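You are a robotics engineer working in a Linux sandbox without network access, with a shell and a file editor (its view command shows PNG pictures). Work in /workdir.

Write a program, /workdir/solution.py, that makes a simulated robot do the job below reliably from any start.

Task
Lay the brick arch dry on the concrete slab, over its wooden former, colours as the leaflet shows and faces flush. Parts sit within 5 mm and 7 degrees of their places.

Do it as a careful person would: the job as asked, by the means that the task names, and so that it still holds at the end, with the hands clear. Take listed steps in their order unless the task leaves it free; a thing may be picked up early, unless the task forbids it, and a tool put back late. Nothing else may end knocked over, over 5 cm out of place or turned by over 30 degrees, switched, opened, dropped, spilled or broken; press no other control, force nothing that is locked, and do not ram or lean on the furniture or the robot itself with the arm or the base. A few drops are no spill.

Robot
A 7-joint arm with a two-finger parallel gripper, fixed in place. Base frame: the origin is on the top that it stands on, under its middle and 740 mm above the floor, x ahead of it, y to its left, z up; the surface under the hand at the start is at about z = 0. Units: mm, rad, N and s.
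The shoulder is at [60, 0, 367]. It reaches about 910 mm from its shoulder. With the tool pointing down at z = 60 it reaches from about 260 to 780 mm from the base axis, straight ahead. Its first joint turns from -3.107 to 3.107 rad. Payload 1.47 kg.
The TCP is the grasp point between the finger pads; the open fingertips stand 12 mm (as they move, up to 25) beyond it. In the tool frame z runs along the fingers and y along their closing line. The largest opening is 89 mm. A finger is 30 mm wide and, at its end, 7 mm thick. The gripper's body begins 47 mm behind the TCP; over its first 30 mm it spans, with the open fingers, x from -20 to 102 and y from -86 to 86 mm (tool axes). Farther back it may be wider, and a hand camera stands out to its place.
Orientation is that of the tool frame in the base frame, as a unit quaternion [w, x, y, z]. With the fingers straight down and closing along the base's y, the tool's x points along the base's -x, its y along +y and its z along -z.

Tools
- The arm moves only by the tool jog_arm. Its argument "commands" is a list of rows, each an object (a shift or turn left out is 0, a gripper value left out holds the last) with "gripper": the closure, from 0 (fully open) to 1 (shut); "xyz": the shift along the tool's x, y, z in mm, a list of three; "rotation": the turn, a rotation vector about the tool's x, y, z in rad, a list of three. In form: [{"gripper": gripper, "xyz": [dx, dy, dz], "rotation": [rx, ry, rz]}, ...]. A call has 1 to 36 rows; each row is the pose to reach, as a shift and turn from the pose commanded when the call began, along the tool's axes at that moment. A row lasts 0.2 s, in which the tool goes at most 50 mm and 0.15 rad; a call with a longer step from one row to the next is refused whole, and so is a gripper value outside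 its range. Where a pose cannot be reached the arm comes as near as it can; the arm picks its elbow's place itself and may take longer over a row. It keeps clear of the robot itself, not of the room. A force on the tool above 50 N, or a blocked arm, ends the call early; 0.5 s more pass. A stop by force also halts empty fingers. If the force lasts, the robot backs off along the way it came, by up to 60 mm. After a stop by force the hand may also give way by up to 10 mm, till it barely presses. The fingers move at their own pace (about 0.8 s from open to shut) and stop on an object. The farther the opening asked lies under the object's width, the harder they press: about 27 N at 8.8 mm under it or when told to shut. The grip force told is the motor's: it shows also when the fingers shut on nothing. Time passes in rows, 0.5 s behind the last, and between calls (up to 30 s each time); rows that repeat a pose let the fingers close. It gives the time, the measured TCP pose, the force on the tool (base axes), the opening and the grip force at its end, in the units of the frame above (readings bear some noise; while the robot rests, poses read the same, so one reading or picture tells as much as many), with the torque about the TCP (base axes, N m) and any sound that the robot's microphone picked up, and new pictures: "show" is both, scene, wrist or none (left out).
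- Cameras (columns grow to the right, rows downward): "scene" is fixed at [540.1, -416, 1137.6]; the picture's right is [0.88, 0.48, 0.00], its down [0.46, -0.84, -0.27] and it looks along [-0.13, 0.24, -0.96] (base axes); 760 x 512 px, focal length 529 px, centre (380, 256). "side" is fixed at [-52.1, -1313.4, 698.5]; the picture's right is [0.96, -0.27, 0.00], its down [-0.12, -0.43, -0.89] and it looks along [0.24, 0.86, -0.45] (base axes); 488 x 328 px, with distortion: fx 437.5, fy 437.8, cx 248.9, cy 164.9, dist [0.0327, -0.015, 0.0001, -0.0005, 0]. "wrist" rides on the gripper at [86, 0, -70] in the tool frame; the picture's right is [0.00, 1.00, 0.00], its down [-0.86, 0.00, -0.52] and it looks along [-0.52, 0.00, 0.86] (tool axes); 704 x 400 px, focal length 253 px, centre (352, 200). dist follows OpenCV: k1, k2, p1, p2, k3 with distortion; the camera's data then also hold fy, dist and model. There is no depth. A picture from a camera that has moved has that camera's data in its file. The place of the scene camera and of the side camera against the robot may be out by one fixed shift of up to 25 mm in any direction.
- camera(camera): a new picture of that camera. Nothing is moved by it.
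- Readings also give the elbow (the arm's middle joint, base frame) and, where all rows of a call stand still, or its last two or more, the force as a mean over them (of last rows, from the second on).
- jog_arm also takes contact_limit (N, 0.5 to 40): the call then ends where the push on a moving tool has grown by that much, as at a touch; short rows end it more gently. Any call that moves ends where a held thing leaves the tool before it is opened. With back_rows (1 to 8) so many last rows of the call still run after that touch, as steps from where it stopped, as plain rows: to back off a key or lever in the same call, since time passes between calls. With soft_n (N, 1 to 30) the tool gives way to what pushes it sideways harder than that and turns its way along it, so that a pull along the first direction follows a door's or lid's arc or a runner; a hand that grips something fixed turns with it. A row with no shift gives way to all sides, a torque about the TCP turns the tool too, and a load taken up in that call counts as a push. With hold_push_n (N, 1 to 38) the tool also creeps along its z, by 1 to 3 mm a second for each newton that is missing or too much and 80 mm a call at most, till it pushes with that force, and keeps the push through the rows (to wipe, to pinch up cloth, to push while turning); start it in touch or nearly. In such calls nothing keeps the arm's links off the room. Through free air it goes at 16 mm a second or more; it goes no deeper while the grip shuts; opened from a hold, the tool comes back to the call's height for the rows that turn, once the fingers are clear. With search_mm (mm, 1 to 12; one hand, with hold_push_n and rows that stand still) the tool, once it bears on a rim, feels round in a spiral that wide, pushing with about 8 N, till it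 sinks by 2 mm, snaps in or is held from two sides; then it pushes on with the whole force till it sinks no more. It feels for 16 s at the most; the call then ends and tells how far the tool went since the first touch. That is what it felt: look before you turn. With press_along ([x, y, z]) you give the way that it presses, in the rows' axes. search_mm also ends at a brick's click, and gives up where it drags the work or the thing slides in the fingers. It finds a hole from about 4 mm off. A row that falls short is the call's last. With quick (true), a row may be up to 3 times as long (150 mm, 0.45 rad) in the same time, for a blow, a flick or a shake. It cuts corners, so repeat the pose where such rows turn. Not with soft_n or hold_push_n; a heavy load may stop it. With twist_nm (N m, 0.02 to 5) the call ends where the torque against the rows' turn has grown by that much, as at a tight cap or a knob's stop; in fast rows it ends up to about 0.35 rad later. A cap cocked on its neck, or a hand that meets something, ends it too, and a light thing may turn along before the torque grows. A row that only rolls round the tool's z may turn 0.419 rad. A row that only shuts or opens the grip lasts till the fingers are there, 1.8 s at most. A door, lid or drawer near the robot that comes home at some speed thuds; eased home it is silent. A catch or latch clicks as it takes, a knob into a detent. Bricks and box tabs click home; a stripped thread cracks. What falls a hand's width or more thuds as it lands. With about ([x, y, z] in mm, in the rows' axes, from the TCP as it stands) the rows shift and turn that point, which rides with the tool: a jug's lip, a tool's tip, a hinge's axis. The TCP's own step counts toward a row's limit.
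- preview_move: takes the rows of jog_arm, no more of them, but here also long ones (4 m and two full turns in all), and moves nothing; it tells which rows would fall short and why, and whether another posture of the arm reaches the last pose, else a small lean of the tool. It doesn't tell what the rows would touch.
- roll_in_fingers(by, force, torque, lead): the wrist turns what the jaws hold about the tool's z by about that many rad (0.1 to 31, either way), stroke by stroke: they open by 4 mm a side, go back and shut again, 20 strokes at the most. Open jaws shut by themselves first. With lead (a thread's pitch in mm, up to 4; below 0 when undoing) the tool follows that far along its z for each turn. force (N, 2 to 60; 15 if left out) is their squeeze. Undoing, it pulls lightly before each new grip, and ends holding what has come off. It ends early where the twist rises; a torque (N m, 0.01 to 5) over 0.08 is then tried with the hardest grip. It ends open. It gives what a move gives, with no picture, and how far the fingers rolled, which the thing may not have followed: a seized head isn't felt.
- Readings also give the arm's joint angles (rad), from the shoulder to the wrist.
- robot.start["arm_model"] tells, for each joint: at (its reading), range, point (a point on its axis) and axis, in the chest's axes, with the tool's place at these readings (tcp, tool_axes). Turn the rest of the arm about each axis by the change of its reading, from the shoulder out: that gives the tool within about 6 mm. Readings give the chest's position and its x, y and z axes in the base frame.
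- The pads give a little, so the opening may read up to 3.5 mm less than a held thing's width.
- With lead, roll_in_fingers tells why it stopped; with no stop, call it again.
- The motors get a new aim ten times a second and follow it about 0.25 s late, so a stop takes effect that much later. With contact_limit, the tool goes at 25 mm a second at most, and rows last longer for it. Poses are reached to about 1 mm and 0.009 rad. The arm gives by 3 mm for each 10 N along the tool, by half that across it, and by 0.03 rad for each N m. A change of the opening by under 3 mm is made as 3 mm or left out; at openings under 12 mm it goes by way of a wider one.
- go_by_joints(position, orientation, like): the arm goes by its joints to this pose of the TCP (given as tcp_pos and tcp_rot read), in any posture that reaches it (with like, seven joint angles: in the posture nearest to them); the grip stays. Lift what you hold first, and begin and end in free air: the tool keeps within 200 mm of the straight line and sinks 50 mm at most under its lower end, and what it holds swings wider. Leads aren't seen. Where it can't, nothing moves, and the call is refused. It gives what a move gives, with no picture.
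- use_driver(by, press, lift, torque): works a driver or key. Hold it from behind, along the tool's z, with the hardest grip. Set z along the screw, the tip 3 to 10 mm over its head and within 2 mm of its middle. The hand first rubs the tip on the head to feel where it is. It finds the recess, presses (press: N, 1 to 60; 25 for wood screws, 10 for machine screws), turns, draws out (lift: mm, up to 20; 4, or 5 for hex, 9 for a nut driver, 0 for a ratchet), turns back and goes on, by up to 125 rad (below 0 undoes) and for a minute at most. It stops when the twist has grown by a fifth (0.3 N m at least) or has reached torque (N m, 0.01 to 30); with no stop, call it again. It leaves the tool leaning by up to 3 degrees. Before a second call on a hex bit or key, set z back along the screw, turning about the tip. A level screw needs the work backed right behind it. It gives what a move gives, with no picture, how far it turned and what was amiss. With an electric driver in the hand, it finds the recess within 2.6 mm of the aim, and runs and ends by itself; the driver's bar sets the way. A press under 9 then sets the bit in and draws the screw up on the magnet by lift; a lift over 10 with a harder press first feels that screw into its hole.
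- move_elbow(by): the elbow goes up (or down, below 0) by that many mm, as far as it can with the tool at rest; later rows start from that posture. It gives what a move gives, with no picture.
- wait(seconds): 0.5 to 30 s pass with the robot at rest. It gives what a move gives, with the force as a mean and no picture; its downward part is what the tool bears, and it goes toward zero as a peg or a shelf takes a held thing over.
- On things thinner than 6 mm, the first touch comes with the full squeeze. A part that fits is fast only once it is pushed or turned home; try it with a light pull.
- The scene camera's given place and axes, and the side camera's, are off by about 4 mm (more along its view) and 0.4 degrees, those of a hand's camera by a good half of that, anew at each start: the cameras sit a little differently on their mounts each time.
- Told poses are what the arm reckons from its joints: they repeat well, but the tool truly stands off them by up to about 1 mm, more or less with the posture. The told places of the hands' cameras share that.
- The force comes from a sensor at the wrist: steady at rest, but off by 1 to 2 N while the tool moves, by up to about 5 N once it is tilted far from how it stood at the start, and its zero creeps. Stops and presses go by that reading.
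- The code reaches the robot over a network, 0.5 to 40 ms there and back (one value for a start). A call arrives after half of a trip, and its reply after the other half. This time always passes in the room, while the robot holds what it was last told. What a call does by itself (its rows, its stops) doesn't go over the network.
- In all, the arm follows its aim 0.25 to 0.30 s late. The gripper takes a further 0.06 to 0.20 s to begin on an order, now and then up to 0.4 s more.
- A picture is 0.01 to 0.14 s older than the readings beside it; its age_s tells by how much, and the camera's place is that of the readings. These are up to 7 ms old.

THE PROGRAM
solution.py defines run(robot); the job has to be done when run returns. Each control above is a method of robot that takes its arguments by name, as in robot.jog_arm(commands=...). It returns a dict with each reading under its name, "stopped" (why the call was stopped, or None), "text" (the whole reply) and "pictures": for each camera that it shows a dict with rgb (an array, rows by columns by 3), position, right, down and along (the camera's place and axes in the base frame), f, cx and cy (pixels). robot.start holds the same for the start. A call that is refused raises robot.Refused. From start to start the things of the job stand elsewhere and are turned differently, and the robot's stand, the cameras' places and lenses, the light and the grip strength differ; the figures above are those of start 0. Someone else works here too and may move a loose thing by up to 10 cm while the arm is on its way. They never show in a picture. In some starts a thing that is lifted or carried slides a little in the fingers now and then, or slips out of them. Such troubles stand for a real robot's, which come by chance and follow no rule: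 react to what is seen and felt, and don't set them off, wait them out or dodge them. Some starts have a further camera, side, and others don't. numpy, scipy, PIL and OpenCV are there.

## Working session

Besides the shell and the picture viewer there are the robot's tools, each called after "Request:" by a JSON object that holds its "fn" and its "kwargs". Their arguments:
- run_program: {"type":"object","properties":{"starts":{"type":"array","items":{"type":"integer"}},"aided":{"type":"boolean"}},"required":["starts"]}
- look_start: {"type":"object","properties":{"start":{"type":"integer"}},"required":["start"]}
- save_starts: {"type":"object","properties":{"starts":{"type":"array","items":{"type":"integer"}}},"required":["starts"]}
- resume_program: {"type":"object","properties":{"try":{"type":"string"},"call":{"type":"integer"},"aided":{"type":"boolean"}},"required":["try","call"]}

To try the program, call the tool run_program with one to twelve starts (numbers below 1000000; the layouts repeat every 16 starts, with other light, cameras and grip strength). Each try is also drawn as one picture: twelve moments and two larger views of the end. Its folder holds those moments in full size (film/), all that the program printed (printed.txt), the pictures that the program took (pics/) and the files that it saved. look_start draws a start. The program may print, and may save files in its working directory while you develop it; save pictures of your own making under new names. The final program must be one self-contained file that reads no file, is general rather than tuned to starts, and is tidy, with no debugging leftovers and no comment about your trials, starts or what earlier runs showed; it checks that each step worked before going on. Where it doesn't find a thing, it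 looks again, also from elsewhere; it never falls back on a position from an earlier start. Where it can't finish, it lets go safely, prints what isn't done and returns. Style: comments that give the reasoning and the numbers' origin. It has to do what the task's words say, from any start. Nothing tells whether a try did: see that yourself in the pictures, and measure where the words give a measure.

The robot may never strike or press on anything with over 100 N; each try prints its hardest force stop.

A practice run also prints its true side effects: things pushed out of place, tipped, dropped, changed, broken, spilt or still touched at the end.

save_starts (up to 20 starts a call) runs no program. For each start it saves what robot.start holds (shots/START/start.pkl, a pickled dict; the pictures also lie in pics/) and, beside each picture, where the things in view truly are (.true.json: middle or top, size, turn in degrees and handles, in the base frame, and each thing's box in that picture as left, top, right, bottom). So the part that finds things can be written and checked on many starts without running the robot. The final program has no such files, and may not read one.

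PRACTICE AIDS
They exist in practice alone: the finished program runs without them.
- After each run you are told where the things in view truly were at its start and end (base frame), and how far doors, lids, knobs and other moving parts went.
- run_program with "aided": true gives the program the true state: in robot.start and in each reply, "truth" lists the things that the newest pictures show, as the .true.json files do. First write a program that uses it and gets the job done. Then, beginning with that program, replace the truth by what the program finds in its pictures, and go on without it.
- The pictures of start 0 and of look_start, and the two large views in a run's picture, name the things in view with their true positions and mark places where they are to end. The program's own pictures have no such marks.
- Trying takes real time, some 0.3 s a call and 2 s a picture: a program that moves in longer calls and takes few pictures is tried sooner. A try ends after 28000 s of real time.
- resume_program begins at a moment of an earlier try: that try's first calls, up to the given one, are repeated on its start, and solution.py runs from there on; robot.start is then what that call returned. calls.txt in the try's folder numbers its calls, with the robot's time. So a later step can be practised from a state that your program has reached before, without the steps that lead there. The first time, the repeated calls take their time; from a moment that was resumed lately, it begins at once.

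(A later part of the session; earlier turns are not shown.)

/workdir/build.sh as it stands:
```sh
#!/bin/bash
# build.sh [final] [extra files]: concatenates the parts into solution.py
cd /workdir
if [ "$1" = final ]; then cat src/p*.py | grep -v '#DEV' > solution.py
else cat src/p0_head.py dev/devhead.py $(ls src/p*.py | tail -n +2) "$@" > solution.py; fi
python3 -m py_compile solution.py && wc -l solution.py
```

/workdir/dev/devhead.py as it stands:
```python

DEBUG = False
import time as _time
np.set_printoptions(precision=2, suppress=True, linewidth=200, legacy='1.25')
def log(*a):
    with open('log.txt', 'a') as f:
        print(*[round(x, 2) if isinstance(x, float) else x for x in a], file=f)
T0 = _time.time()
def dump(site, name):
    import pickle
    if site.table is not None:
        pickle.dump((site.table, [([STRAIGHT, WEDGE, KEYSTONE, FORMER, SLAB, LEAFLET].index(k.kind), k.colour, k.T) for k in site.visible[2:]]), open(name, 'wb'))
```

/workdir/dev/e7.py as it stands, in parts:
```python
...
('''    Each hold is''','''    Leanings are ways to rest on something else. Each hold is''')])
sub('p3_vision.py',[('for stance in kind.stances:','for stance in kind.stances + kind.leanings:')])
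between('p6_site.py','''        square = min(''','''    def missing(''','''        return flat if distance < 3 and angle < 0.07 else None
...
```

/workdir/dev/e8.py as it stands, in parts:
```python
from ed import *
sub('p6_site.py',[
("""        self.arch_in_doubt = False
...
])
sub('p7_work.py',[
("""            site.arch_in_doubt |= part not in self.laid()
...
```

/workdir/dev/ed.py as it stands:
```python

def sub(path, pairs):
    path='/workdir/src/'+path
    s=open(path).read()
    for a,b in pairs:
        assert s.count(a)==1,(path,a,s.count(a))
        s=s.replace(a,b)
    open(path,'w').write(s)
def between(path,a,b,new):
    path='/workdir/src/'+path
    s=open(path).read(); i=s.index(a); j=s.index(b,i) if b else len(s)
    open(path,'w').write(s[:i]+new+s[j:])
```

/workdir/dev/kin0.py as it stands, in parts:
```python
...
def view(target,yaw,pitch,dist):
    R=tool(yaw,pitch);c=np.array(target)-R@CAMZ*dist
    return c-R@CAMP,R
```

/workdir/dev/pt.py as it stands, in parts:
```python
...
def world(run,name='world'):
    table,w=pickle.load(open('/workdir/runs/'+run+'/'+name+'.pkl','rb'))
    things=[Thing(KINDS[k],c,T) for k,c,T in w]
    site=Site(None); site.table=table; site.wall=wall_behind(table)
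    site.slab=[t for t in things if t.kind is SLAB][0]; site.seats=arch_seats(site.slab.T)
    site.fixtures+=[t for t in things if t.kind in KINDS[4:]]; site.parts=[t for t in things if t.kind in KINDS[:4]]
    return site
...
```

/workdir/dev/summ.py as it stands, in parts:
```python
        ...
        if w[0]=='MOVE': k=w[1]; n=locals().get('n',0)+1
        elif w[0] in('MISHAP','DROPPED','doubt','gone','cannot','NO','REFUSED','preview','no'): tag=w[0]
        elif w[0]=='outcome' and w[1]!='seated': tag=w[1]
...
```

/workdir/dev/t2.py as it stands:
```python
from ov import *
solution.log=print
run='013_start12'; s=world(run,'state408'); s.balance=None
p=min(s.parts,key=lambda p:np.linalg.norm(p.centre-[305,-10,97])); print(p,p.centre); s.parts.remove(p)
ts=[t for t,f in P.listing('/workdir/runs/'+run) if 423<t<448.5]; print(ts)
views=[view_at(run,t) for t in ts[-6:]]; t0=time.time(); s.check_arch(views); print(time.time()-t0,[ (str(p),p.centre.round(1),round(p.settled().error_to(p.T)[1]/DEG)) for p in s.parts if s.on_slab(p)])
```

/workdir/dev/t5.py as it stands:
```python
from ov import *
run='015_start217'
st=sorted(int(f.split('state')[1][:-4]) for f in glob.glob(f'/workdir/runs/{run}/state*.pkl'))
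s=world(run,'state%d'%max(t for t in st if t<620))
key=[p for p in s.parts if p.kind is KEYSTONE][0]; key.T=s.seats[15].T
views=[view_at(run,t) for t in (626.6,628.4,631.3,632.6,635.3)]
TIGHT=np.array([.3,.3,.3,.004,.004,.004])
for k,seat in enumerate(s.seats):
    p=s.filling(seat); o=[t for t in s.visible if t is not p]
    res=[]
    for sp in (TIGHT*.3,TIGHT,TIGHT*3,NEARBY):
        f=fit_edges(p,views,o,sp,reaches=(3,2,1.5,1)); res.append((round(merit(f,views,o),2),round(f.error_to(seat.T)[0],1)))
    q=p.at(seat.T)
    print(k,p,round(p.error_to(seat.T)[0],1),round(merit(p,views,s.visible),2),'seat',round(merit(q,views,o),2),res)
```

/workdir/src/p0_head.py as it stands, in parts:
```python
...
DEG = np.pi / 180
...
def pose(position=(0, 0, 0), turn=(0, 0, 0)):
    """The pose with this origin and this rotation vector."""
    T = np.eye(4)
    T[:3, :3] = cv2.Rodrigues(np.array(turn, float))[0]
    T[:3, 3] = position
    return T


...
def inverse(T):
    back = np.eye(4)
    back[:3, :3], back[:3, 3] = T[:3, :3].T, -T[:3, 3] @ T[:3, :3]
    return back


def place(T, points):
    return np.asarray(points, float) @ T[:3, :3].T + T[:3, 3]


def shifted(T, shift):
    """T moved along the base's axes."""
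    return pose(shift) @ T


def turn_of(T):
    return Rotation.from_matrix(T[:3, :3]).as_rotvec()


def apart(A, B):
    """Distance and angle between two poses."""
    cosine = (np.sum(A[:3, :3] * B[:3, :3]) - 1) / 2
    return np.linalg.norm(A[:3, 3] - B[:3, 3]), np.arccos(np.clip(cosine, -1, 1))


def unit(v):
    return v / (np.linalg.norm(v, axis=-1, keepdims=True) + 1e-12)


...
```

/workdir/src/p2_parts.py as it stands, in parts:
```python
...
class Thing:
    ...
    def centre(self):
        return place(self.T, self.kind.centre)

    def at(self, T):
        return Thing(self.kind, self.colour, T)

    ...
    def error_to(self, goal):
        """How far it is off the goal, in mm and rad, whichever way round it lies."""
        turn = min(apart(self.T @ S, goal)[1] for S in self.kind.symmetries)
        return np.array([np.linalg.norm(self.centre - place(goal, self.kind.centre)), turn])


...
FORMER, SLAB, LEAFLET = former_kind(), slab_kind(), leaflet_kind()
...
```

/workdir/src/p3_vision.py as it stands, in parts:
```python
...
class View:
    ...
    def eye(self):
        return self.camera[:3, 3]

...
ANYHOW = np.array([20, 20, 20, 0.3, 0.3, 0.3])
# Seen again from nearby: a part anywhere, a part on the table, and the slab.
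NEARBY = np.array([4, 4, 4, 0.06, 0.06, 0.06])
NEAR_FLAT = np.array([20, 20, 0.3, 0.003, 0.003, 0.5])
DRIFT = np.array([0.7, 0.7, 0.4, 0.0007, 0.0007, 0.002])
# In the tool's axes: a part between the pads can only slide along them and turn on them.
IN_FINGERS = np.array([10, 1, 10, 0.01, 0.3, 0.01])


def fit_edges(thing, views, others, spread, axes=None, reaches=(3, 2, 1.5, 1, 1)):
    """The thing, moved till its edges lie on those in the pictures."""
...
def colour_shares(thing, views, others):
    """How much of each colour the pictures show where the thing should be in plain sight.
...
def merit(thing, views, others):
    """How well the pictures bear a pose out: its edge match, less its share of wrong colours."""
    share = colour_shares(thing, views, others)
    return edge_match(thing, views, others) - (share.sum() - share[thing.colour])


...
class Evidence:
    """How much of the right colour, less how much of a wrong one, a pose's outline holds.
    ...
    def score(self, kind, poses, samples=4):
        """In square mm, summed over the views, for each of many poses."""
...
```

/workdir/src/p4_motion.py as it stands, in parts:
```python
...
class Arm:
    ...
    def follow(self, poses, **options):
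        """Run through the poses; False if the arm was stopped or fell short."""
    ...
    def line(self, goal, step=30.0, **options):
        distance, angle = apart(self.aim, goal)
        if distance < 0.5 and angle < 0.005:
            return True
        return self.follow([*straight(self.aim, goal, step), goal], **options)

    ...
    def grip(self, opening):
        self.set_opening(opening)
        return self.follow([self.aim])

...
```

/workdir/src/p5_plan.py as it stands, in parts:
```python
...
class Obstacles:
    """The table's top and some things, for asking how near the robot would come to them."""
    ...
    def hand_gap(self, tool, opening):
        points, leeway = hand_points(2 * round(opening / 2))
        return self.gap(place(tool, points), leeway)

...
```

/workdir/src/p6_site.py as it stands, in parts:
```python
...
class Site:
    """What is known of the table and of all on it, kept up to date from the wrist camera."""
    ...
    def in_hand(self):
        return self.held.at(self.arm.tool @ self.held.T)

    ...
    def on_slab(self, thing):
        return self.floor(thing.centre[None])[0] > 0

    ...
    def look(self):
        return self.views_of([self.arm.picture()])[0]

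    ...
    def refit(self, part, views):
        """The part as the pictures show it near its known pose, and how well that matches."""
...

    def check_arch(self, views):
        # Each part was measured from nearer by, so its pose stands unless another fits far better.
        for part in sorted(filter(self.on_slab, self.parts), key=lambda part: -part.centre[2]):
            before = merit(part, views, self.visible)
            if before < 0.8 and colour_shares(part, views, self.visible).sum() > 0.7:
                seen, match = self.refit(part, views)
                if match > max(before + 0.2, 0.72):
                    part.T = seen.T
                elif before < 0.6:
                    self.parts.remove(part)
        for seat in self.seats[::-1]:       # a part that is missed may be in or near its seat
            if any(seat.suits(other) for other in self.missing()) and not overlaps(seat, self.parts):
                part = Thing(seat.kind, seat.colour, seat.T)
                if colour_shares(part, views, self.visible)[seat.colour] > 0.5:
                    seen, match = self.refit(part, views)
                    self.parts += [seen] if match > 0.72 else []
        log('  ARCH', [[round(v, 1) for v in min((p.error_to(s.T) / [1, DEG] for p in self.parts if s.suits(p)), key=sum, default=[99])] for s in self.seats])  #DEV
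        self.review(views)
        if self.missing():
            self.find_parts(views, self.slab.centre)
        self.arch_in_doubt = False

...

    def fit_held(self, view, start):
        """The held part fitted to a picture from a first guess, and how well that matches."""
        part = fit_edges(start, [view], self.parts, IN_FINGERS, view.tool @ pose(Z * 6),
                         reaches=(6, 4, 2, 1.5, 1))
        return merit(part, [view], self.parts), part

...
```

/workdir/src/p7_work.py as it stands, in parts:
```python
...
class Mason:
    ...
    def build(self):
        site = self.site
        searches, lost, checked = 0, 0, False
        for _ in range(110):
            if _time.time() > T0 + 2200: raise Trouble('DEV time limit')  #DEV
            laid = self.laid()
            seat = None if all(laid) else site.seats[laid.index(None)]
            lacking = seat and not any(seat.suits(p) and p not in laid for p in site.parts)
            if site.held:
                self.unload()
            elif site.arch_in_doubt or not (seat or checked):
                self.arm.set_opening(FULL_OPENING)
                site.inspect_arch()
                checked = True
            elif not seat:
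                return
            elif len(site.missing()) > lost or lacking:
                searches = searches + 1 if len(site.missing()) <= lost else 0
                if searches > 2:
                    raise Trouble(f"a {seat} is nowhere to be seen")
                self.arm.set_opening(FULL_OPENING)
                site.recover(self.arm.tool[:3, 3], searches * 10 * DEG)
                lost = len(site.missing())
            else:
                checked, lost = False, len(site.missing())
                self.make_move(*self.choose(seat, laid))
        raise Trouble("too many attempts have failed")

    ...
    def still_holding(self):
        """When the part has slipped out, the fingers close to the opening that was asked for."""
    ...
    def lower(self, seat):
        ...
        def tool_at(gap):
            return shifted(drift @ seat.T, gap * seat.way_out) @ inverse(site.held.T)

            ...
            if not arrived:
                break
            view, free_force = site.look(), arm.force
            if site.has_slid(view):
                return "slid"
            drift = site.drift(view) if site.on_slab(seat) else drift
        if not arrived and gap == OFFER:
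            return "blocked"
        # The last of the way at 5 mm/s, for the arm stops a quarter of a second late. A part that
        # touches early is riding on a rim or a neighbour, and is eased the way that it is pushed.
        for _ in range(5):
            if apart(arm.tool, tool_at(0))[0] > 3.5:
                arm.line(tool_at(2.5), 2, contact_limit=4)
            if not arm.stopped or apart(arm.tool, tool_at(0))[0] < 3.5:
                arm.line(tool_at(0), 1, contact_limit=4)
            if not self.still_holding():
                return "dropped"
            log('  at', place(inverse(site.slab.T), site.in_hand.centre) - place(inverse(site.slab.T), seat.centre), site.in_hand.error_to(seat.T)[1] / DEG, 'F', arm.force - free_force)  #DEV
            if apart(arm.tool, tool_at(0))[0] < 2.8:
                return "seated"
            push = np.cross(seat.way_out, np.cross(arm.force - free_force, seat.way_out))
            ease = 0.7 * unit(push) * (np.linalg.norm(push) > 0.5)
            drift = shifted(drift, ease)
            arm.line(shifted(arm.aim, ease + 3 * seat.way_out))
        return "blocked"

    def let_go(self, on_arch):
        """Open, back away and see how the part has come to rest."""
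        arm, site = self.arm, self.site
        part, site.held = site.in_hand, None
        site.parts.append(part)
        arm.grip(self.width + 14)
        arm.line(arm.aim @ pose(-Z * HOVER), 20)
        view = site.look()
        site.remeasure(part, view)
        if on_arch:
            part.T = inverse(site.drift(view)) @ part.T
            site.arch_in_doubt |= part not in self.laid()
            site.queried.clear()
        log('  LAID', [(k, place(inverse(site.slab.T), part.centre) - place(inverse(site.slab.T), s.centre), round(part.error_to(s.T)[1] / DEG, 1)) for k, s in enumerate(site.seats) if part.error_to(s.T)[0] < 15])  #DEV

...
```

```bash
cd /workdir/dev; cat > e9.py <<'E'
from ed import *
sub('p3_vision.py',[
("""# Seen again from nearby: a part anywhere, a part on the table, and the slab.
""","""# Seen again: a part anywhere, a part on the table, a part that has not moved, and the slab.
"""),
("""DRIFT = np.array(""","""UNMOVED = np.array([0.4, 0.4, 0.4, 0.005, 0.005, 0.005])
DRIFT = np.array("""),
("""IN_FINGERS = np.array([10, 1, 10, 0.01, 0.3, 0.01])
""","""IN_FINGERS = np.array([10, 1, 10, 0.01, 0.3, 0.01])
UNTURNED = np.array([10, 1, 10, 0.01, 0.002, 0.01])
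"""),
])
between('p6_site.py',"    def check_arch","        for seat in self.seats[::-1]",'''    def check_arch(self, views):
        """Bring the poses of the parts on the slab in line with these pictures, from the top down.

        Of a brick in the arch only one face shows, which fixes it poorly along the line of sight.
        So it is fitted freely only where the pictures do not bear out a pose close to its own.
        """
        for part in sorted(filter(self.on_slab, self.parts), key=lambda part: -part.centre[2]):
            if colour_shares(part, views, self.visible).sum() > 0.7:
                others = [thing for thing in self.visible if thing is not part]
                close = fit_edges(part, views, others, UNMOVED)
                match = merit(close, views, others)
                seen, free_match = (close, match) if match > 0.75 else self.refit(part, views)
                if free_match > max(match + 0.2, 0.72):
                    part.T = seen.T
                elif match > 0.6:
                    part.T = close.T
                else:
                    self.parts.remove(part)
''')
between('p6_site.py',"    def fit_held",None,'''    def fit_held(self, view):
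        """The held part's pose in the tool frame as a picture shows it, and how well it matches."""
        expected, pads = self.held.at(view.tool @ self.held.T), view.tool @ pose(Z * 6)

        def slipped(slips):
            return np.array([pads @ pose([x, 0, z], Y * turn * DEG) @ inverse(pads) @ expected.T
                             for x, z, turn in slips])

        def fit_from(T, reach, spread=IN_FINGERS):
            part = fit_edges(expected.at(T), [view], self.parts, spread, pads,
                             reaches=(reach, 3, 2, 1.5, 1))
            return merit(part, [view], self.parts), inverse(view.tool) @ part.T

        # Of the former little but the round crown shows, so it takes more to prove that it turned.
        spread, margin = (UNTURNED, 0.12) if expected.kind is FORMER else (IN_FINGERS, 0.03)
        first, trials = fit_from(expected.T, 6, spread), []
        if first[0] < 0.92:     # the two edges of a face seen nearly edge-on are easily mixed up
            trials += [fit_from(T, 3) for T in slipped(3 * np.vstack([np.eye(3), -np.eye(3)]))]
        if max(match for match, _ in [first, *trials]) < 0.8:       # it has slid or turned far
            poses = slipped(itertools.product(range(-24, 25, 4), range(-12, 45, 4),
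                                              range(-48, 49, 6)))
            scores = Evidence([view], [expected.colour], []).score(expected.kind, poses, 12)
            trials += [fit_from(poses[k], 6) for k in np.argsort(-scores)[:40:2]]
        best = max(trials, key=lambda trial: trial[0], default=first)
        match, T = best if best[0] > first[0] + margin else first
        return self.held.at(T), match

    def measure_held(self, view):
        """Measure, in free air, how the part sits in the fingers; False if that does not show."""
        held, match = self.fit_held(view)
        log('  held', held.centre - self.held.centre, turn_of(held.T @ inverse(self.held.T)) / DEG, 'match', match)  #DEV
        if match > 0.5:
            self.held = held
        return match > 0.5

    def has_slid(self, view):
        """Whether another pose in the fingers now fits the picture clearly better, or none does.

        Near the seat the neighbours' edges may mislead a fit, so small changes are not taken up.
        """
        before = merit(self.held.at(view.tool @ self.held.T), [view], self.parts)
        held, match = self.fit_held(view)
        log('  slid?', held.error_to(self.held.T) / [1, DEG], 'match', match, before)  #DEV
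        if (held.error_to(self.held.T) > [1.5, 2 * DEG]).any() and match > max(before + 0.12, 0.5):
            self.held = held
            return True
        return max(before, match) < 0.4
''')
between('p7_work.py',"        # The last of the way at 5 mm/s","    def let_go",'''        # The last of the way at 5 mm/s, for the arm stops a quarter of a second late. A part that
        # touches early is riding on a neighbour, and is eased the way that it is pushed. On the
        # flat rims of its sockets the former feels no such push, so it is tried to either side.
        for aside in (3, -6, 9, -12, 0):
            if apart(arm.tool, tool_at(0))[0] > 3.5:
                arm.line(tool_at(2.5), 2, contact_limit=4)
            if not arm.stopped or apart(arm.tool, tool_at(0))[0] < 3.5:
                arm.line(tool_at(0), 1, contact_limit=4)
            if not self.still_holding():
                return "dropped"
            log('  at', place(inverse(site.slab.T), site.in_hand.centre) - place(inverse(site.slab.T), seat.centre), site.in_hand.error_to(seat.T)[1] / DEG, 'F', arm.force - free_force)  #DEV
            short = apart(arm.tool, tool_at(0))[0]
            if short < 2.8:
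                return "seated"
            push = np.cross(seat.way_out, np.cross(arm.force - free_force, seat.way_out))
            ease = 0.7 * unit(push) * (np.linalg.norm(push) > 0.5)
            if seat.kind is FORMER and site.on_slab(seat) and short > 15:
                ease = ease + aside * seat.T[:3, 0]
            drift = shifted(drift, ease)
            arm.follow([shifted(arm.aim, 3 * seat.way_out), shifted(arm.aim, ease + 3 * seat.way_out)])
            if site.has_slid(site.look()):
                return "slid"
        return "blocked"

''')
E
python3 e9.py; cd ..; ./build.sh; cd dev; python3 t2.py 2>&1 | tail -4 | cut -c1-400; cat >> t5.py <<'E'
solution.log=print; s.check_arch(views)
E
python3 t5.py | tail -3 | cut -c1-400; cd ..; for r in runs/01[2-5]*; do grep -v "^    jog" $r/log.txt | awk -v r=${r#runs/} '/^MOVE/{if(d) print r, d, "=>", $2,$3,$4,$5,$6,$7,$8,$9; d=""} /DROPPED/{$1=""; d=$0}' ; done | sed -e 's/  */ /g' -e 's/\.[0-9]*//g' | cut -c1-100
```

```text
2074 solution.py
  refit beige straight brick [304.54 -11.04  66.28] moved [-0.57 -1.35  1.84] 1.0656258345032628 match 0.9411764705882353 False
  refit red straight brick [304.77 -10.65  33.99] moved [-0.36 -0.98 -0.45] 3.518564761311095 match 0.9451219512195123 False
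  ARCH [[2.0, 0.8], [1.1, 3.5], [1.2, 0.6], [2.4, 1.1], [1.2, 0.7], [12.3, 12.4], [1.8, 0.6], [277.0, 92.1], [161.5, 3.4], [333.8, 33.7], [325.9, 20.1], [335.6, 63.3], [240.9, 40.2], [414.6, 65.4], [406.5, 60.0], [353.2, 62.9]]
3.930310010910034 [('wooden former', array([304.9, 110.3, 124.5]), 1), ('red straight brick', array([304.8, 232. ,  34.8]), 1), ('beige straight brick', array([304.7, 231.9,  65.1]), 1), ('red straight brick', array([304.8, 232.4,  95.4]), 1), ('red straight brick', array([295.1, -16.8,  95.4]), 0), ('beige straight brick', array([304.5, -11. ,  66.3]), 1), ('red straight brick', array([304.8, -10
14 red wedge brick 1.2 0.58 seat 0.68 [(0.61, 1.1), (0.84, 0.6), (0.91, 1.3), (0.9, 1.5)]
15 grey keystone 0.0 0.7 seat 0.7 [(0.72, 0.1), (0.87, 1.6), (0.88, 2.3), (0.88, 2.4)]
  ARCH [[0.8, 0.2], [1.2, 0.9], [1.3, 0.3], [1.4, 0.9], [0.7, 0.5], [0.6, 1.0], [0.6, 0.5], [1.3, 0.5], [0.8, 0.4], [0.6, 0.7], [1.1, 0.1], [0.6, 1.0], [1.2, 0.5], [0.6, 0.3], [0.8, 1.2], [2.0, 0.4]]
012_start5 [ 192 -251 238] => 7 beige wedge brick [ 224 -333 20]
012_start5 [ 223 -332 232] => 7 beige wedge brick [ 245 -355 36
012_start5 [524 124 71] => 2 red wedge brick [ 289 -143 171]
012_start5 [ 422 -213 225] => 2 red straight brick [ 277 -148 107]
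013_start12 [471 262 218] => 3 beige straight brick [421 270 14] ->
013_start12 [320 -44 188] => 6 red straight brick [303 -6 96] ->
013_start12 [302 -7 208] => 5 red straight brick [307 -9 100] ->
013_start9 [474 425 159] => 1 red straight brick [440 183 14] ->
014_start103 [256 -62 70] => 7 beige wedge brick [257 -64 21 ]
015_start201 [374 407 249] => 9 red wedge brick [ 210 -309 20]
015_start201 [ 387 -258 85] => 14 red wedge brick [ 387 -252 35]
015_start207 [ 368 -247 235] => 3 beige straight brick [612 -32 14 ]
015_start209 [ 302 -265 228] => 9 red wedge brick [ 306 -267 20]
015_start209 [ 358 -205 266] => 9 red wedge brick [299 512 21] ->
015_start211 [ 444 -153 63] => 1 red straight brick [ 439 -153 15]
015_start211 [ 279 -410 85] => 11 beige wedge brick [ 279 -410 36]
015_start211 [797 201 86] => 12 beige wedge brick [798 205 36] ->
015_start211 [384 195 320] => 13 red wedge brick [330 118 36] ->
015_start211 [766 82 333] => 15 grey keystone [655 120 24] -> [
015_start211 [ 81 -411 72] => 15 grey keystone [ 78 -412 22] ->
```

```bash
cd /workdir; cat > dev/inject.py <<'E'


# practice only: lets go of the held part now and then, to exercise the recovery
_run = run
def run(robot):
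    rng = np.random.default_rng(int(robot.start["pictures"]["wrist"]["rgb"].sum()))
    sites = []; init = Site.__init__
    def remember(self, arm): init(self, arm); sites.append(self)
    Site.__init__ = remember
    def hooked(name, p):
        plain = getattr(Arm, name)
        def method(arm, *a, **k):
            ok = plain(arm, *a, **k)
            site = sites[0]
            if site.held and arm.opening > arm.wanted + 5 and rng.random() < p and Obstacles(site.obstacles).hand_gap(arm.tool, arm.opening + 14) > 2:
                log('  INJECT', name, site.in_hand.centre); w = arm.wanted; arm.grip(min(w + 28, 88.8)); arm.grip(w)
            return ok
        setattr(Arm, name, method)
    hooked('swing', 0.17); hooked('line', 0.015)
    _run(robot)
E
sed -i 's/T0 + 2200/T0 + 2600/' src/p7_work.py; ./build.sh dev/inject.py
```

```text
2094 solution.py
```

Request:
{"fn": "run_program", "kwargs": {"starts": [301,302,303,304,305,306,307,309], "aided": true}}

```text
start 301: the program ran to its end; ended at 2538 s after 1713 calls; force stops 0; side effects: none; picture: runs/016_start301/film.png
truly, at the start (base frame, mm): wooden former middle [390.0, -156.0, 87.0], turned -139.0 degrees; red straight brick middle [514.0, -156.0, 15.0], turned 127.0 degrees; red straight brick middle [412.0, 162.0, 15.0], turned 94.0 degrees; beige straight brick middle [448.0, -244.0, 15.0], turned 176.0 degrees; beige straight brick middle [613.0, -31.0, 15.0], turned 88.0 degrees; red straight brick middle [101.0, -417.0, 15.0], turned 127.0 degrees; red straight brick middle [762.0, 407.0, 15.0], turned -73.0 degrees; beige wedge brick middle [210.0, -113.0, 20.0], turned 69.0 degrees; beige wedge brick middle [641.0, 95.0, 20.0], turned 66.0 degrees; red wedge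 brick middle [146.0, -263.0, 20.0], turned 61.0 degrees; red wedge brick middle [705.0, 331.0, 20.0], turned 43.0 degrees; beige wedge brick middle [307.0, -340.0, 33.0], turned 79.0 degrees; beige wedge brick middle [503.0, 210.0, 33.0], turned 89.0 degrees; red wedge brick middle [533.0, 310.0, 33.0], turned 118.0 degrees; red wedge brick middle [670.0, 212.0, 33.0], turned -80.0 degrees; grey keystone middle [775.0, 199.0, 42.0], turned -136.0 degrees
truly, at the end (base frame, mm): wooden former middle [435.0, 3.0, 109.0], turned -135.0 degrees; red straight brick middle [522.0, 90.0, 37.0], turned -136.0 degrees; red straight brick middle [618.0, -49.0, 15.0], turned 85.0 degrees; beige straight brick middle [349.0, -83.0, 67.0], turned -135.0 degrees; beige straight brick middle [519.0, 91.0, 67.0], turned -134.0 degrees; red straight brick middle [351.0, -82.0, 97.0], turned -135.0 degrees; red straight brick middle [349.0, -83.0, 37.0], turned 45.0 degrees; beige wedge brick middle [190.0, -477.0, 20.0], turned -121.0 degrees; beige wedge brick middle [353.0, -80.0, 132.0], turned -135.0 degrees; red wedge brick middle [75.0, -393.0, 20.0], turned 48.0 degrees; red wedge brick middle [362.0, -70.0, 171.0], turned -135.0 degrees; beige wedge brick middle [282.0, -473.0, 20.0], turned 6.0 degrees; beige wedge brick middle [503.0, 210.0, 33.0], turned 89.0 degrees; red wedge brick middle [533.0, 310.0, 33.0], turned 118.0 degrees; red wedge brick middle [670.0, 212.0, 33.0], turned -80.0 degrees; grey keystone middle [775.0, 199.0, 42.0], turned -136.0 degrees
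Stopped: DEV time limit.
Not laid: red straight brick, beige straight brick, red straight brick, beige wedge brick, red wedge brick, beige wedge brick, beige wedge brick, red wedge brick, red wedge brick, grey keystone

start 302: the program ran to its end; ended at 2250 s after 1622 calls; force stops 0; side effects: arch wedge3b on the floor; picture: runs/016_start302/film.png
truly, at the start (base frame, mm): wooden former middle [411.0, -91.0, 87.0], turned -89.0 degrees; red straight brick middle [491.0, 260.0, 15.0], turned 152.0 degrees; red straight brick middle [164.0, 251.0, 15.0], turned 170.0 degrees; beige straight brick middle [401.0, 96.0, 15.0], turned 98.0 degrees; beige straight brick middle [490.0, 140.0, 15.0], turned -63.0 degrees; red straight brick middle [463.0, -287.0, 15.0], turned 62.0 degrees; red straight brick middle [474.0, 370.0, 15.0], turned -19.0 degrees; beige wedge brick middle [263.0, -17.0, 20.0], turned 59.0 degrees; beige wedge brick middle [383.0, 433.0, 20.0], turned 73.0 degrees; red wedge brick middle [234.0, -209.0, 20.0], turned 58.0 degrees; red wedge brick middle [406.0, 618.0, 20.0], turned 89.0 degrees; beige wedge brick middle [500.0, -113.0, 33.0], turned 111.0 degrees; beige wedge brick middle [476.0, 502.0, 33.0], turned 30.0 degrees; red wedge brick middle [138.0, 344.0, 33.0], turned 21.0 degrees; red wedge brick middle [276.0, 496.0, 33.0], turned 102.0 degrees; grey keystone middle [168.0, 713.0, 42.0], turned 143.0 degrees
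truly, at the end (base frame, mm): wooden former middle [305.0, 209.0, 109.0], turned 90.0 degrees; red straight brick middle [302.0, 334.0, 97.0], turned -91.0 degrees; red straight brick middle [307.0, 89.0, 97.0], turned 92.0 degrees; beige straight brick middle [305.0, 331.0, 67.0], turned 90.0 degrees; beige straight brick middle [307.0, 91.0, 67.0], turned -90.0 degrees; red straight brick middle [307.0, 89.0, 37.0], turned 90.0 degrees; red straight brick middle [306.0, 332.0, 37.0], turned 90.0 degrees; beige wedge brick middle [305.0, 286.0, 202.0], turned -90.0 degrees; beige wedge brick middle [308.0, 92.0, 132.0], turned -88.0 degrees; red wedge brick middle [306.0, 169.0, 223.0], turned -90.0 degrees; red wedge brick middle [306.0, 107.0, 170.0], turned -88.0 degrees; beige wedge brick middle [305.0, 327.0, 132.0], turned 90.0 degrees; beige wedge brick middle [306.0, 133.0, 202.0], turned -89.0 degrees; red wedge brick middle [306.0, 312.0, 170.0], turned -90.0 degrees; red wedge brick middle [981.0, 481.0, -720.0], turned 128.0 degrees; grey keystone middle [168.0, 713.0, 42.0], turned 143.0 degrees
Stopped: a red wedge brick is nowhere to be seen.
Not laid: red wedge brick, grey keystone

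start 303: the program ran to its end; ended at 1631 s after 1114 calls; force stops 0; side effects: arch wedge0a was dropped, not set down; arch brick1b was dropped, not set down; arch brick0b was dropped, not set down; arch brick2b was dropped, not set down; arch wedge2b was dropped, not set down; picture: runs/016_start303/film.png
truly, at the start (base frame, mm): wooden former middle [150.0, -479.0, 87.0], turned 26.0 degrees; red straight brick middle [405.0, -174.0, 15.0], turned -78.0 degrees; red straight brick middle [528.0, -161.0, 15.0], turned -82.0 degrees; beige straight brick middle [310.0, -303.0, 15.0], turned -56.0 degrees; beige straight brick middle [611.0, -32.0, 15.0], turned -2.0 degrees; red straight brick middle [273.0, -391.0, 15.0], turned 28.0 degrees; red straight brick middle [664.0, 58.0, 15.0], turned -47.0 degrees; beige wedge brick middle [136.0, -236.0, 20.0], turned 74.0 degrees; beige wedge brick middle [571.0, 128.0, 20.0], turned 27.0 degrees; red wedge brick middle [118.0, -369.0, 20.0], turned 45.0 degrees; red wedge brick middle [714.0, 170.0, 20.0], turned 73.0 degrees; beige wedge brick middle [-57.0, -287.0, 33.0], turned -75.0 degrees; beige wedge brick middle [716.0, -14.0, 33.0], turned -41.0 degrees; red wedge brick middle [474.0, 233.0, 33.0], turned -98.0 degrees; red wedge brick middle [804.0, 145.0, 33.0], turned 47.0 degrees; grey keystone middle [616.0, 270.0, 42.0], turned 10.0 degrees
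truly, at the end (base frame, mm): wooden former middle [364.0, -66.0, 109.0], turned -135.0 degrees; red straight brick middle [450.0, 19.0, 97.0], turned 45.0 degrees; red straight brick middle [278.0, -153.0, 97.0], turned 46.0 degrees; beige straight brick middle [450.0, 19.0, 67.0], turned 46.0 degrees; beige straight brick middle [278.0, -152.0, 67.0], turned 46.0 degrees; red straight brick middle [450.0, 19.0, 37.0], turned -135.0 degrees; red straight brick middle [277.0, -151.0, 37.0], turned -133.0 degrees; beige wedge brick middle [282.0, -150.0, 132.0], turned -134.0 degrees; beige wedge brick middle [447.0, 17.0, 132.0], turned 45.0 degrees; red wedge brick middle [437.0, 6.0, 170.0], turned -135.0 degrees; red wedge brick middle [336.0, -96.0, 223.0], turned -135.0 degrees; beige wedge brick middle [419.0, -13.0, 202.0], turned 45.0 degrees; beige wedge brick middle [310.0, -120.0, 202.0], turned 46.0 degrees; red wedge brick middle [291.0, -139.0, 171.0], turned -134.0 degrees; red wedge brick middle [394.0, -38.0, 222.0], turned 45.0 degrees; grey keystone middle [364.0, -67.0, 239.0], turned -135.0 degrees
The arch is laid.

start 304: the program ran to its end; ended at 750 s after 528 calls; force stops 0; side effects: none; picture: runs/016_start304/film.png
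truly, at the start (base frame, mm): wooden former middle [22.0, -223.0, 87.0], turned 28.0 degrees; red straight brick middle [421.0, -181.0, 15.0], turned 173.0 degrees; red straight brick middle [549.0, -134.0, 15.0], turned -86.0 degrees; beige straight brick middle [252.0, -405.0, 15.0], turned -64.0 degrees; beige straight brick middle [625.0, -41.0, 15.0], turned 117.0 degrees; red straight brick middle [145.0, -539.0, 15.0], turned 143.0 degrees; red straight brick middle [689.0, 100.0, 15.0], turned 25.0 degrees; beige wedge brick middle [286.0, -284.0, 20.0], turned 14.0 degrees; beige wedge brick middle [585.0, 115.0, 20.0], turned 42.0 degrees; red wedge brick middle [171.0, -319.0, 20.0], turned 50.0 degrees; red wedge brick middle [644.0, 210.0, 20.0], turned 34.0 degrees; beige wedge brick middle [-45.0, -370.0, 33.0], turned -78.0 degrees; beige wedge brick middle [586.0, 306.0, 33.0], turned 108.0 degrees; red wedge brick middle [339.0, 93.0, 33.0], turned 160.0 degrees; red wedge brick middle [408.0, 173.0, 33.0], turned -48.0 degrees; grey keystone middle [512.0, 153.0, 42.0], turned 148.0 degrees
truly, at the end (base frame, mm): wooden former middle [364.0, -67.0, 109.0], turned 45.0 degrees; red straight brick middle [451.0, 19.0, 97.0], turned -135.0 degrees; red straight brick middle [450.0, 19.0, 37.0], turned 45.0 degrees; beige straight brick middle [450.0, 19.0, 67.0], turned 45.0 degrees; beige straight brick middle [278.0, -153.0, 67.0], turned -135.0 degrees; red straight brick middle [278.0, -153.0, 37.0], turned 45.0 degrees; red straight brick middle [278.0, -153.0, 97.0], turned -135.0 degrees; beige wedge brick middle [447.0, 16.0, 132.0], turned -135.0 degrees; beige wedge brick middle [311.0, -121.0, 202.0], turned 45.0 degrees; red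 wedge brick middle [292.0, -140.0, 170.0], turned 45.0 degrees; red wedge brick middle [437.0, 6.0, 170.0], turned 45.0 degrees; beige wedge brick middle [418.0, -13.0, 202.0], turned 45.0 degrees; beige wedge brick middle [282.0, -150.0, 132.0], turned -135.0 degrees; red wedge brick middle [392.0, -39.0, 223.0], turned -135.0 degrees; red wedge brick middle [336.0, -96.0, 222.0], turned -135.0 degrees; grey keystone middle [364.0, -68.0, 239.0], turned 45.0 degrees
The arch is laid.

start 305: the program ran to its end; ended at 2002 s after 1402 calls; force stops 0; side effects: none; picture: runs/016_start305/film.png
truly, at the start (base frame, mm): wooden former middle [197.0, -271.0, 87.0], turned 84.0 degrees; red straight brick middle [510.0, 138.0, 15.0], turned -74.0 degrees; red straight brick middle [419.0, 160.0, 15.0], turned -62.0 degrees; beige straight brick middle [458.0, 23.0, 15.0], turned 64.0 degrees; beige straight brick middle [477.0, 393.0, 15.0], turned -82.0 degrees; red straight brick middle [462.0, -167.0, 15.0], turned -68.0 degrees; red straight brick middle [438.0, 256.0, 15.0], turned -33.0 degrees; beige wedge brick middle [315.0, -133.0, 20.0], turned 85.0 degrees; beige wedge brick middle [299.0, 403.0, 20.0], turned 73.0 degrees; red wedge brick middle [302.0, -262.0, 20.0], turned 106.0 degrees; red wedge brick middle [297.0, 510.0, 20.0], turned 57.0 degrees; beige wedge brick middle [476.0, -291.0, 33.0], turned -60.0 degrees; beige wedge brick middle [393.0, 477.0, 33.0], turned 148.0 degrees; red wedge brick middle [197.0, 511.0, 33.0], turned 25.0 degrees; red wedge brick middle [177.0, 424.0, 33.0], turned 84.0 degrees; grey keystone middle [170.0, 337.0, 42.0], turned 73.0 degrees
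truly, at the end (base frame, mm): wooden former middle [559.0, -568.0, 22.0], turned 174.0 degrees; red straight brick middle [273.0, 546.0, 15.0], turned -66.0 degrees; red straight brick middle [388.0, -229.0, 15.0], turned 124.0 degrees; beige straight brick middle [472.0, 70.0, 15.0], turned 145.0 degrees; beige straight brick middle [472.0, -179.0, 15.0], turned 67.0 degrees; red straight brick middle [453.0, -63.0, 15.0], turned -50.0 degrees; red straight brick middle [24.0, -279.0, 15.0], turned 172.0 degrees; beige wedge brick middle [67.0, -422.0, 20.0], turned 123.0 degrees; beige wedge brick middle [375.0, -429.0, 20.0], turned 171.0 degrees; red wedge brick middle [305.0, -281.0, 25.0], turned -177.0 degrees; red wedge brick middle [171.0, -357.0, 20.0], turned -117.0 degrees; beige wedge brick middle [476.0, -291.0, 33.0], turned -60.0 degrees; beige wedge brick middle [393.0, 477.0, 33.0], turned 148.0 degrees; red wedge brick middle [516.0, 177.0, 25.0], turned -154.0 degrees; red wedge brick middle [177.0, 424.0, 33.0], turned 84.0 degrees; grey keystone middle [170.0, 337.0, 42.0], turned 73.0 degrees
Stopped: a wooden former is nowhere to be seen.
Not laid: wooden former, red straight brick, red straight brick, beige straight brick, beige straight brick, red straight brick, red straight brick, beige wedge brick, beige wedge brick, red wedge brick, red wedge brick, beige wedge brick, beige wedge brick, red wedge brick, red wedge brick, grey keystone

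start 306: the program ran to its end; ended at 654 s after 477 calls; force stops 0; side effects: arch brick0a on the floor; picture: runs/016_start306/film.png
truly, at the start (base frame, mm): wooden former middle [75.0, -212.0, 87.0], turned -24.0 degrees; red straight brick middle [490.0, 121.0, 15.0], turned -125.0 degrees; red straight brick middle [487.0, 217.0, 15.0], turned -83.0 degrees; beige straight brick middle [491.0, 18.0, 15.0], turned 9.0 degrees; beige straight brick middle [449.0, 325.0, 15.0], turned 105.0 degrees; red straight brick middle [410.0, -100.0, 15.0], turned 153.0 degrees; red straight brick middle [423.0, 420.0, 15.0], turned 108.0 degrees; beige wedge brick middle [220.0, -115.0, 20.0], turned 79.0 degrees; beige wedge brick middle [272.0, 406.0, 20.0], turned 110.0 degrees; red wedge brick middle [320.0, -173.0, 20.0], turned 76.0 degrees; red wedge brick middle [269.0, 534.0, 20.0], turned 58.0 degrees; beige wedge brick middle [402.0, -215.0, 33.0], turned 90.0 degrees; beige wedge brick middle [392.0, 228.0, 33.0], turned -23.0 degrees; red wedge brick middle [177.0, 350.0, 33.0], turned -165.0 degrees; red wedge brick middle [268.0, 714.0, 33.0], turned -152.0 degrees; grey keystone middle [440.0, 601.0, 42.0], turned 54.0 degrees
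truly, at the end (base frame, mm): wooden former middle [306.0, 159.0, 109.0], turned -90.0 degrees; red straight brick middle [611.0, 702.0, -725.0], turned -80.0 degrees; red straight brick middle [306.0, 39.0, 37.0], turned -90.0 degrees; beige straight brick middle [305.0, 281.0, 67.0], turned 90.0 degrees; beige straight brick middle [308.0, 39.0, 67.0], turned -90.0 degrees; red straight brick middle [305.0, 281.0, 97.0], turned -90.0 degrees; red straight brick middle [306.0, 281.0, 37.0], turned 90.0 degrees; beige wedge brick middle [220.0, -115.0, 20.0], turned 79.0 degrees; beige wedge brick middle [272.0, 406.0, 20.0], turned 110.0 degrees; red wedge brick middle [320.0, -173.0, 20.0], turned 76.0 degrees; red wedge brick middle [269.0, 534.0, 20.0], turned 58.0 degrees; beige wedge brick middle [402.0, -215.0, 33.0], turned 90.0 degrees; beige wedge brick middle [392.0, 228.0, 33.0], turned -23.0 degrees; red wedge brick middle [177.0, 350.0, 33.0], turned -165.0 degrees; red wedge brick middle [268.0, 714.0, 33.0], turned -152.0 degrees; grey keystone middle [440.0, 601.0, 42.0], turned 54.0 degrees
Stopped: a red straight brick is nowhere to be seen.
Not laid: red straight brick, beige wedge brick, beige wedge brick, red wedge brick, red wedge brick, beige wedge brick, beige wedge brick, red wedge brick, red wedge brick, grey keystone

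start 307: the program ran to its end; ended at 1816 s after 1304 calls; force stops 0; side effects: arch brick1a was dropped, not set down; arch wedge0b was dropped, not set down; arch brick2b was dropped, not set down; arch wedge2a was dropped, not set down; picture: runs/016_start307/film.png
truly, at the start (base frame, mm): wooden former middle [163.0, -195.0, 87.0], turned 40.0 degrees; red straight brick middle [445.0, -152.0, 15.0], turned -48.0 degrees; red straight brick middle [509.0, -49.0, 15.0], turned -141.0 degrees; beige straight brick middle [433.0, -270.0, 15.0], turned 156.0 degrees; beige straight brick middle [650.0, 54.0, 15.0], turned 151.0 degrees; red straight brick middle [298.0, -279.0, 15.0], turned -135.0 degrees; red straight brick middle [615.0, -103.0, 15.0], turned 47.0 degrees; beige wedge brick middle [258.0, -204.0, 20.0], turned 43.0 degrees; beige wedge brick middle [564.0, 215.0, 20.0], turned 78.0 degrees; red wedge brick middle [201.0, -329.0, 20.0], turned 30.0 degrees; red wedge brick middle [674.0, 260.0, 20.0], turned 37.0 degrees; beige wedge brick middle [280.0, -409.0, 33.0], turned -19.0 degrees; beige wedge brick middle [797.0, 203.0, 33.0], turned 48.0 degrees; red wedge brick middle [330.0, 119.0, 33.0], turned -55.0 degrees; red wedge brick middle [384.0, 195.0, 33.0], turned 142.0 degrees; grey keystone middle [793.0, 87.0, 42.0], turned -114.0 degrees
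truly, at the end (base frame, mm): wooden former middle [435.0, 4.0, 109.0], turned 45.0 degrees; red straight brick middle [521.0, 90.0, 37.0], turned 45.0 degrees; red straight brick middle [349.0, -82.0, 97.0], turned -135.0 degrees; beige straight brick middle [349.0, -82.0, 67.0], turned -135.0 degrees; beige straight brick middle [521.0, 89.0, 67.0], turned -135.0 degrees; red straight brick middle [349.0, -82.0, 37.0], turned 45.0 degrees; red straight brick middle [520.0, 91.0, 97.0], turned 45.0 degrees; beige wedge brick middle [518.0, 87.0, 132.0], turned -135.0 degrees; beige wedge brick middle [490.0, 58.0, 202.0], turned 45.0 degrees; red wedge brick middle [507.0, 77.0, 171.0], turned -135.0 degrees; red wedge brick middle [363.0, -68.0, 170.0], turned -135.0 degrees; beige wedge brick middle [381.0, -50.0, 202.0], turned -135.0 degrees; beige wedge brick middle [352.0, -79.0, 132.0], turned -135.0 degrees; red wedge brick middle [463.0, 33.0, 223.0], turned 45.0 degrees; red wedge brick middle [406.0, -25.0, 222.0], turned -135.0 degrees; grey keystone middle [435.0, 3.0, 239.0], turned -135.0 degrees
The arch is laid.

start 309: the program ran to its end; ended at 286 s after 227 calls; force stops 0; side effects: arch former on the floor; picture: runs/016_start309/film.png
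truly, at the start (base frame, mm): wooden former middle [67.0, -205.0, 87.0], turned 38.0 degrees; red straight brick middle [703.0, -6.0, 15.0], turned 172.0 degrees; red straight brick middle [370.0, -282.0, 15.0], turned 53.0 degrees; beige straight brick middle [509.0, -174.0, 15.0], turned -111.0 degrees; beige straight brick middle [593.0, -97.0, 15.0], turned 159.0 degrees; red straight brick middle [278.0, -383.0, 15.0], turned 179.0 degrees; red straight brick middle [351.0, 104.0, 15.0], turned 83.0 degrees; beige wedge brick middle [195.0, -249.0, 20.0], turned 37.0 degrees; beige wedge brick middle [521.0, 124.0, 20.0], turned 15.0 degrees; red wedge brick middle [77.0, -346.0, 20.0], turned 80.0 degrees; red wedge brick middle [608.0, 243.0, 20.0], turned 72.0 degrees; beige wedge brick middle [196.0, -465.0, 33.0], turned 109.0 degrees; beige wedge brick middle [802.0, 172.0, 33.0], turned 89.0 degrees; red wedge brick middle [762.0, 320.0, 33.0], turned 113.0 degrees; red wedge brick middle [682.0, 106.0, 33.0], turned -48.0 degrees; grey keystone middle [566.0, 18.0, 42.0], turned 151.0 degrees
truly, at the end (base frame, mm): wooden former middle [727.0, -466.0, -718.0], turned -10.0 degrees; red straight brick middle [703.0, -6.0, 15.0], turned 172.0 degrees; red straight brick middle [370.0, -282.0, 15.0], turned 53.0 degrees; beige straight brick middle [509.0, -174.0, 15.0], turned -111.0 degrees; beige straight brick middle [593.0, -97.0, 15.0], turned 159.0 degrees; red straight brick middle [278.0, -383.0, 15.0], turned 179.0 degrees; red straight brick middle [351.0, 104.0, 15.0], turned 83.0 degrees; beige wedge brick middle [195.0, -249.0, 20.0], turned 37.0 degrees; beige wedge brick middle [521.0, 124.0, 20.0], turned 15.0 degrees; red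 wedge brick middle [77.0, -346.0, 20.0], turned 80.0 degrees; red wedge brick middle [608.0, 243.0, 20.0], turned 72.0 degrees; beige wedge brick middle [196.0, -465.0, 33.0], turned 109.0 degrees; beige wedge brick middle [802.0, 172.0, 33.0], turned 89.0 degrees; red wedge brick middle [762.0, 320.0, 33.0], turned 113.0 degrees; red wedge brick middle [682.0, 106.0, 33.0], turned -48.0 degrees; grey keystone middle [566.0, 18.0, 42.0], turned 151.0 degrees
Stopped: a wooden former is nowhere to be seen.
Not laid: wooden former, red straight brick, red straight brick, beige straight brick, beige straight brick, red straight brick, red straight brick, beige wedge brick, beige wedge brick, red wedge brick, red wedge brick, beige wedge brick, beige wedge brick, red wedge brick, red wedge brick, grey keystone
```

```bash
cd /workdir; for r in 302 306 309 305; do echo == $r; grep -v "^    jog" runs/016_start$r/log.txt | grep -E "^MOVE|INJECT" | grep -B1 INJECT | tail -2 | cut -c1-140; done; cd dev; sed -i "s/'MISHAP','DROPPED'/'MISHAP','INJECT'/" summ.py; python3 summ.py '016_start30[15]' 150; python3 - <<'E'
from pt import *
for r in ('302','306','309','301'):
    print(r,world('016_start'+r).table[:,:2].round().tolist())
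E
```

```text
== 302
MOVE 12 beige wedge brick [262.28 -20.92  20.98] -> [305.49 287.14 204.18] cost 0.7 w 50.0 lean 40 0 real 9646.52
  INJECT line [305.3  286.8  206.73]
== 306
MOVE 6 red straight brick [  81.04 -415.57   15.01] -> [304.74  38.73  96.46] cost 0.64 w 50.0 lean 0 0 real 8105.45
  INJECT swing [304.1   29.7  174.84]
== 309
MOVE 0 wooden former [  66.12 -205.21  103.52] -> [363.82 -67.38 124.05] cost 0.06 w 44.0 lean 10 10 real 7721.27
  INJECT swing [451.81 -87.64 226.03]
== 305
MOVE 0 red straight brick [301.28 231.01  36.1 ] -> [472.54 -53.33  15.  ] cost 0.64 w 50.0 lean 2 0 real 9540.73
  INJECT swing [472.9  -53.68 114.17]
016_start301 moves 44 real 2618 worst (438.0, 89.4) 0@124:aside 2@244:INJECT 6@416:aside 6@439:INJECT 6@448:dropped 6@468:ARCH 6@468:found15 6@504:found15 6@544:found15 4@576:aside 4@599:ARCH 4@599:found15 4@625:ARCH 4@654:aside 4@672:ARCH 4@704:aside 4@725:ARCH 4@757:INJECT 5@790:INJECT 5@815:ARCH 5@815:found16 5@849:cannot 5@868:aside 5@894:REFUSED 5@912:slid 5@917:INJECT 5@939:found16 9@1116:INJECT 9@1140:ARCH 8@1170:INJECT 8@1196:ARCH 8@1196:found16 8@1229:INJECT 8@1233:slid 8@1246:INJECT 8@1252:aside 8@1274:ARCH 11@1410:INJECT 11@1431:ARCH 10@1478:aside 10@1499:ARCH 10@1535:aside 10@1556:ARCH 9@1592:aside 9@1612:ARCH 9@1636:doubt 9@1636:cannot 9@1654:aside 9@1674:ARCH 11@1769:INJECT 11@1795:ARCH 11@1795:found11 11@1846:found11 11@1897:found12 6@1929:INJECT 6@1958:ARCH 6@1958:found13 6@1996:slide(10mm,3d,m0.8) 6@2013:found13 6@2013:aside 6@2033:ARCH 8@2072:aside 8@2090:ARCH 8@2125:aside 8@2141:ARCH 9@2201:INJECT 9@2221:ARCH 9@2221:found13 9@2259:found14 9@2308:found14 6@2343:slid 6@2357:slid 6@2370:slid 6@2376:slide(4mm,7d,m0.63) 6@2399:blocked 6@2416:slid 6@2421:slide(1mm,5d,m0.67) 6@2443:blocked 6@2446:slide(1mm,6d,m0.7) 6@2474:blocked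 6@2476:slide(1mm,5d,m0.72) 6@2479:INJECT 6@2503:ARCH 6@2503:found15 6@2538:aside 85
016_start305 moves 38 real 2171 worst (566.7, 116.8) 3@222:slide(3mm,1d,m0.92) 7@353:slide(6mm,3d,m0.88) 8@385:INJECT 8@399:ARCH 8@439:aside 8@450:ARCH 8@474:slide(3mm,2d,m0.97) 9@504:NO 9@524:found16 9@547:INJECT 9@563:ARCH 5@605:ARCH 5@605:found16 5@633:aside 5@649:ARCH 5@674:INJECT 5@681:aside 5@694:ARCH 5@725:aside 5@741:ARCH 5@770:aside 5@785:ARCH 6@858:ARCH 6@858:found16 10@1014:INJECT 10@1028:ARCH 10@1028:found16 9@1052:slide(32mm,33d,m0.4) 9@1052:cannot 9@1052:slide(27mm,37d,m0.42) 9@1056:INJECT 9@1074:ARCH 9@1074:found11 9@1124:found11 9@1176:found11 0@1201:INJECT 0@1228:ARCH 0@1228:found11 0@1263:doubt 0@1276:slide(6mm,4d,m0.97) 0@1289:aside 0@1302:ARCH 0@1302:found11 0@1353:found11 0@1416:found13 0@1460:aside 0@1473:ARCH 0@1507:aside 0@1518:ARCH 0@1535:slide(5mm,0d,m0.94) 0@1548:aside 0@1560:ARCH 0@1578:INJECT 0@1596:ARCH 0@1596:found16 0@1623:aside 0@1636:ARCH 0@1667:aside 0@1678:ARCH 0@1699:slide(2mm,3d,m0.91) 0@1712:aside 0@1724:ARCH 0@1739:NO 0@1752:ARCH 0@1767:INJECT 0@1783:ARCH 0@1783:found16 0@1801:NO 0@1827:found15 0@1877:found15 0@1894:found15 0@1940:found15 0@1957:found15 0@2002:found15 74
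302 [[-144.0, -462.0], [552.0, -462.0], [552.0, 876.0], [-144.0, 876.0]]
306 [[-144.0, -516.0], [558.0, -516.0], [558.0, 834.0], [-144.0, 834.0]]
309 [[-432.0, -222.0], [66.0, -720.0], [1017.0, 231.0], [519.0, 729.0]]
301 [[-357.0, -153.0], [138.0, -648.0], [1086.0, 300.0], [591.0, 795.0]]
```

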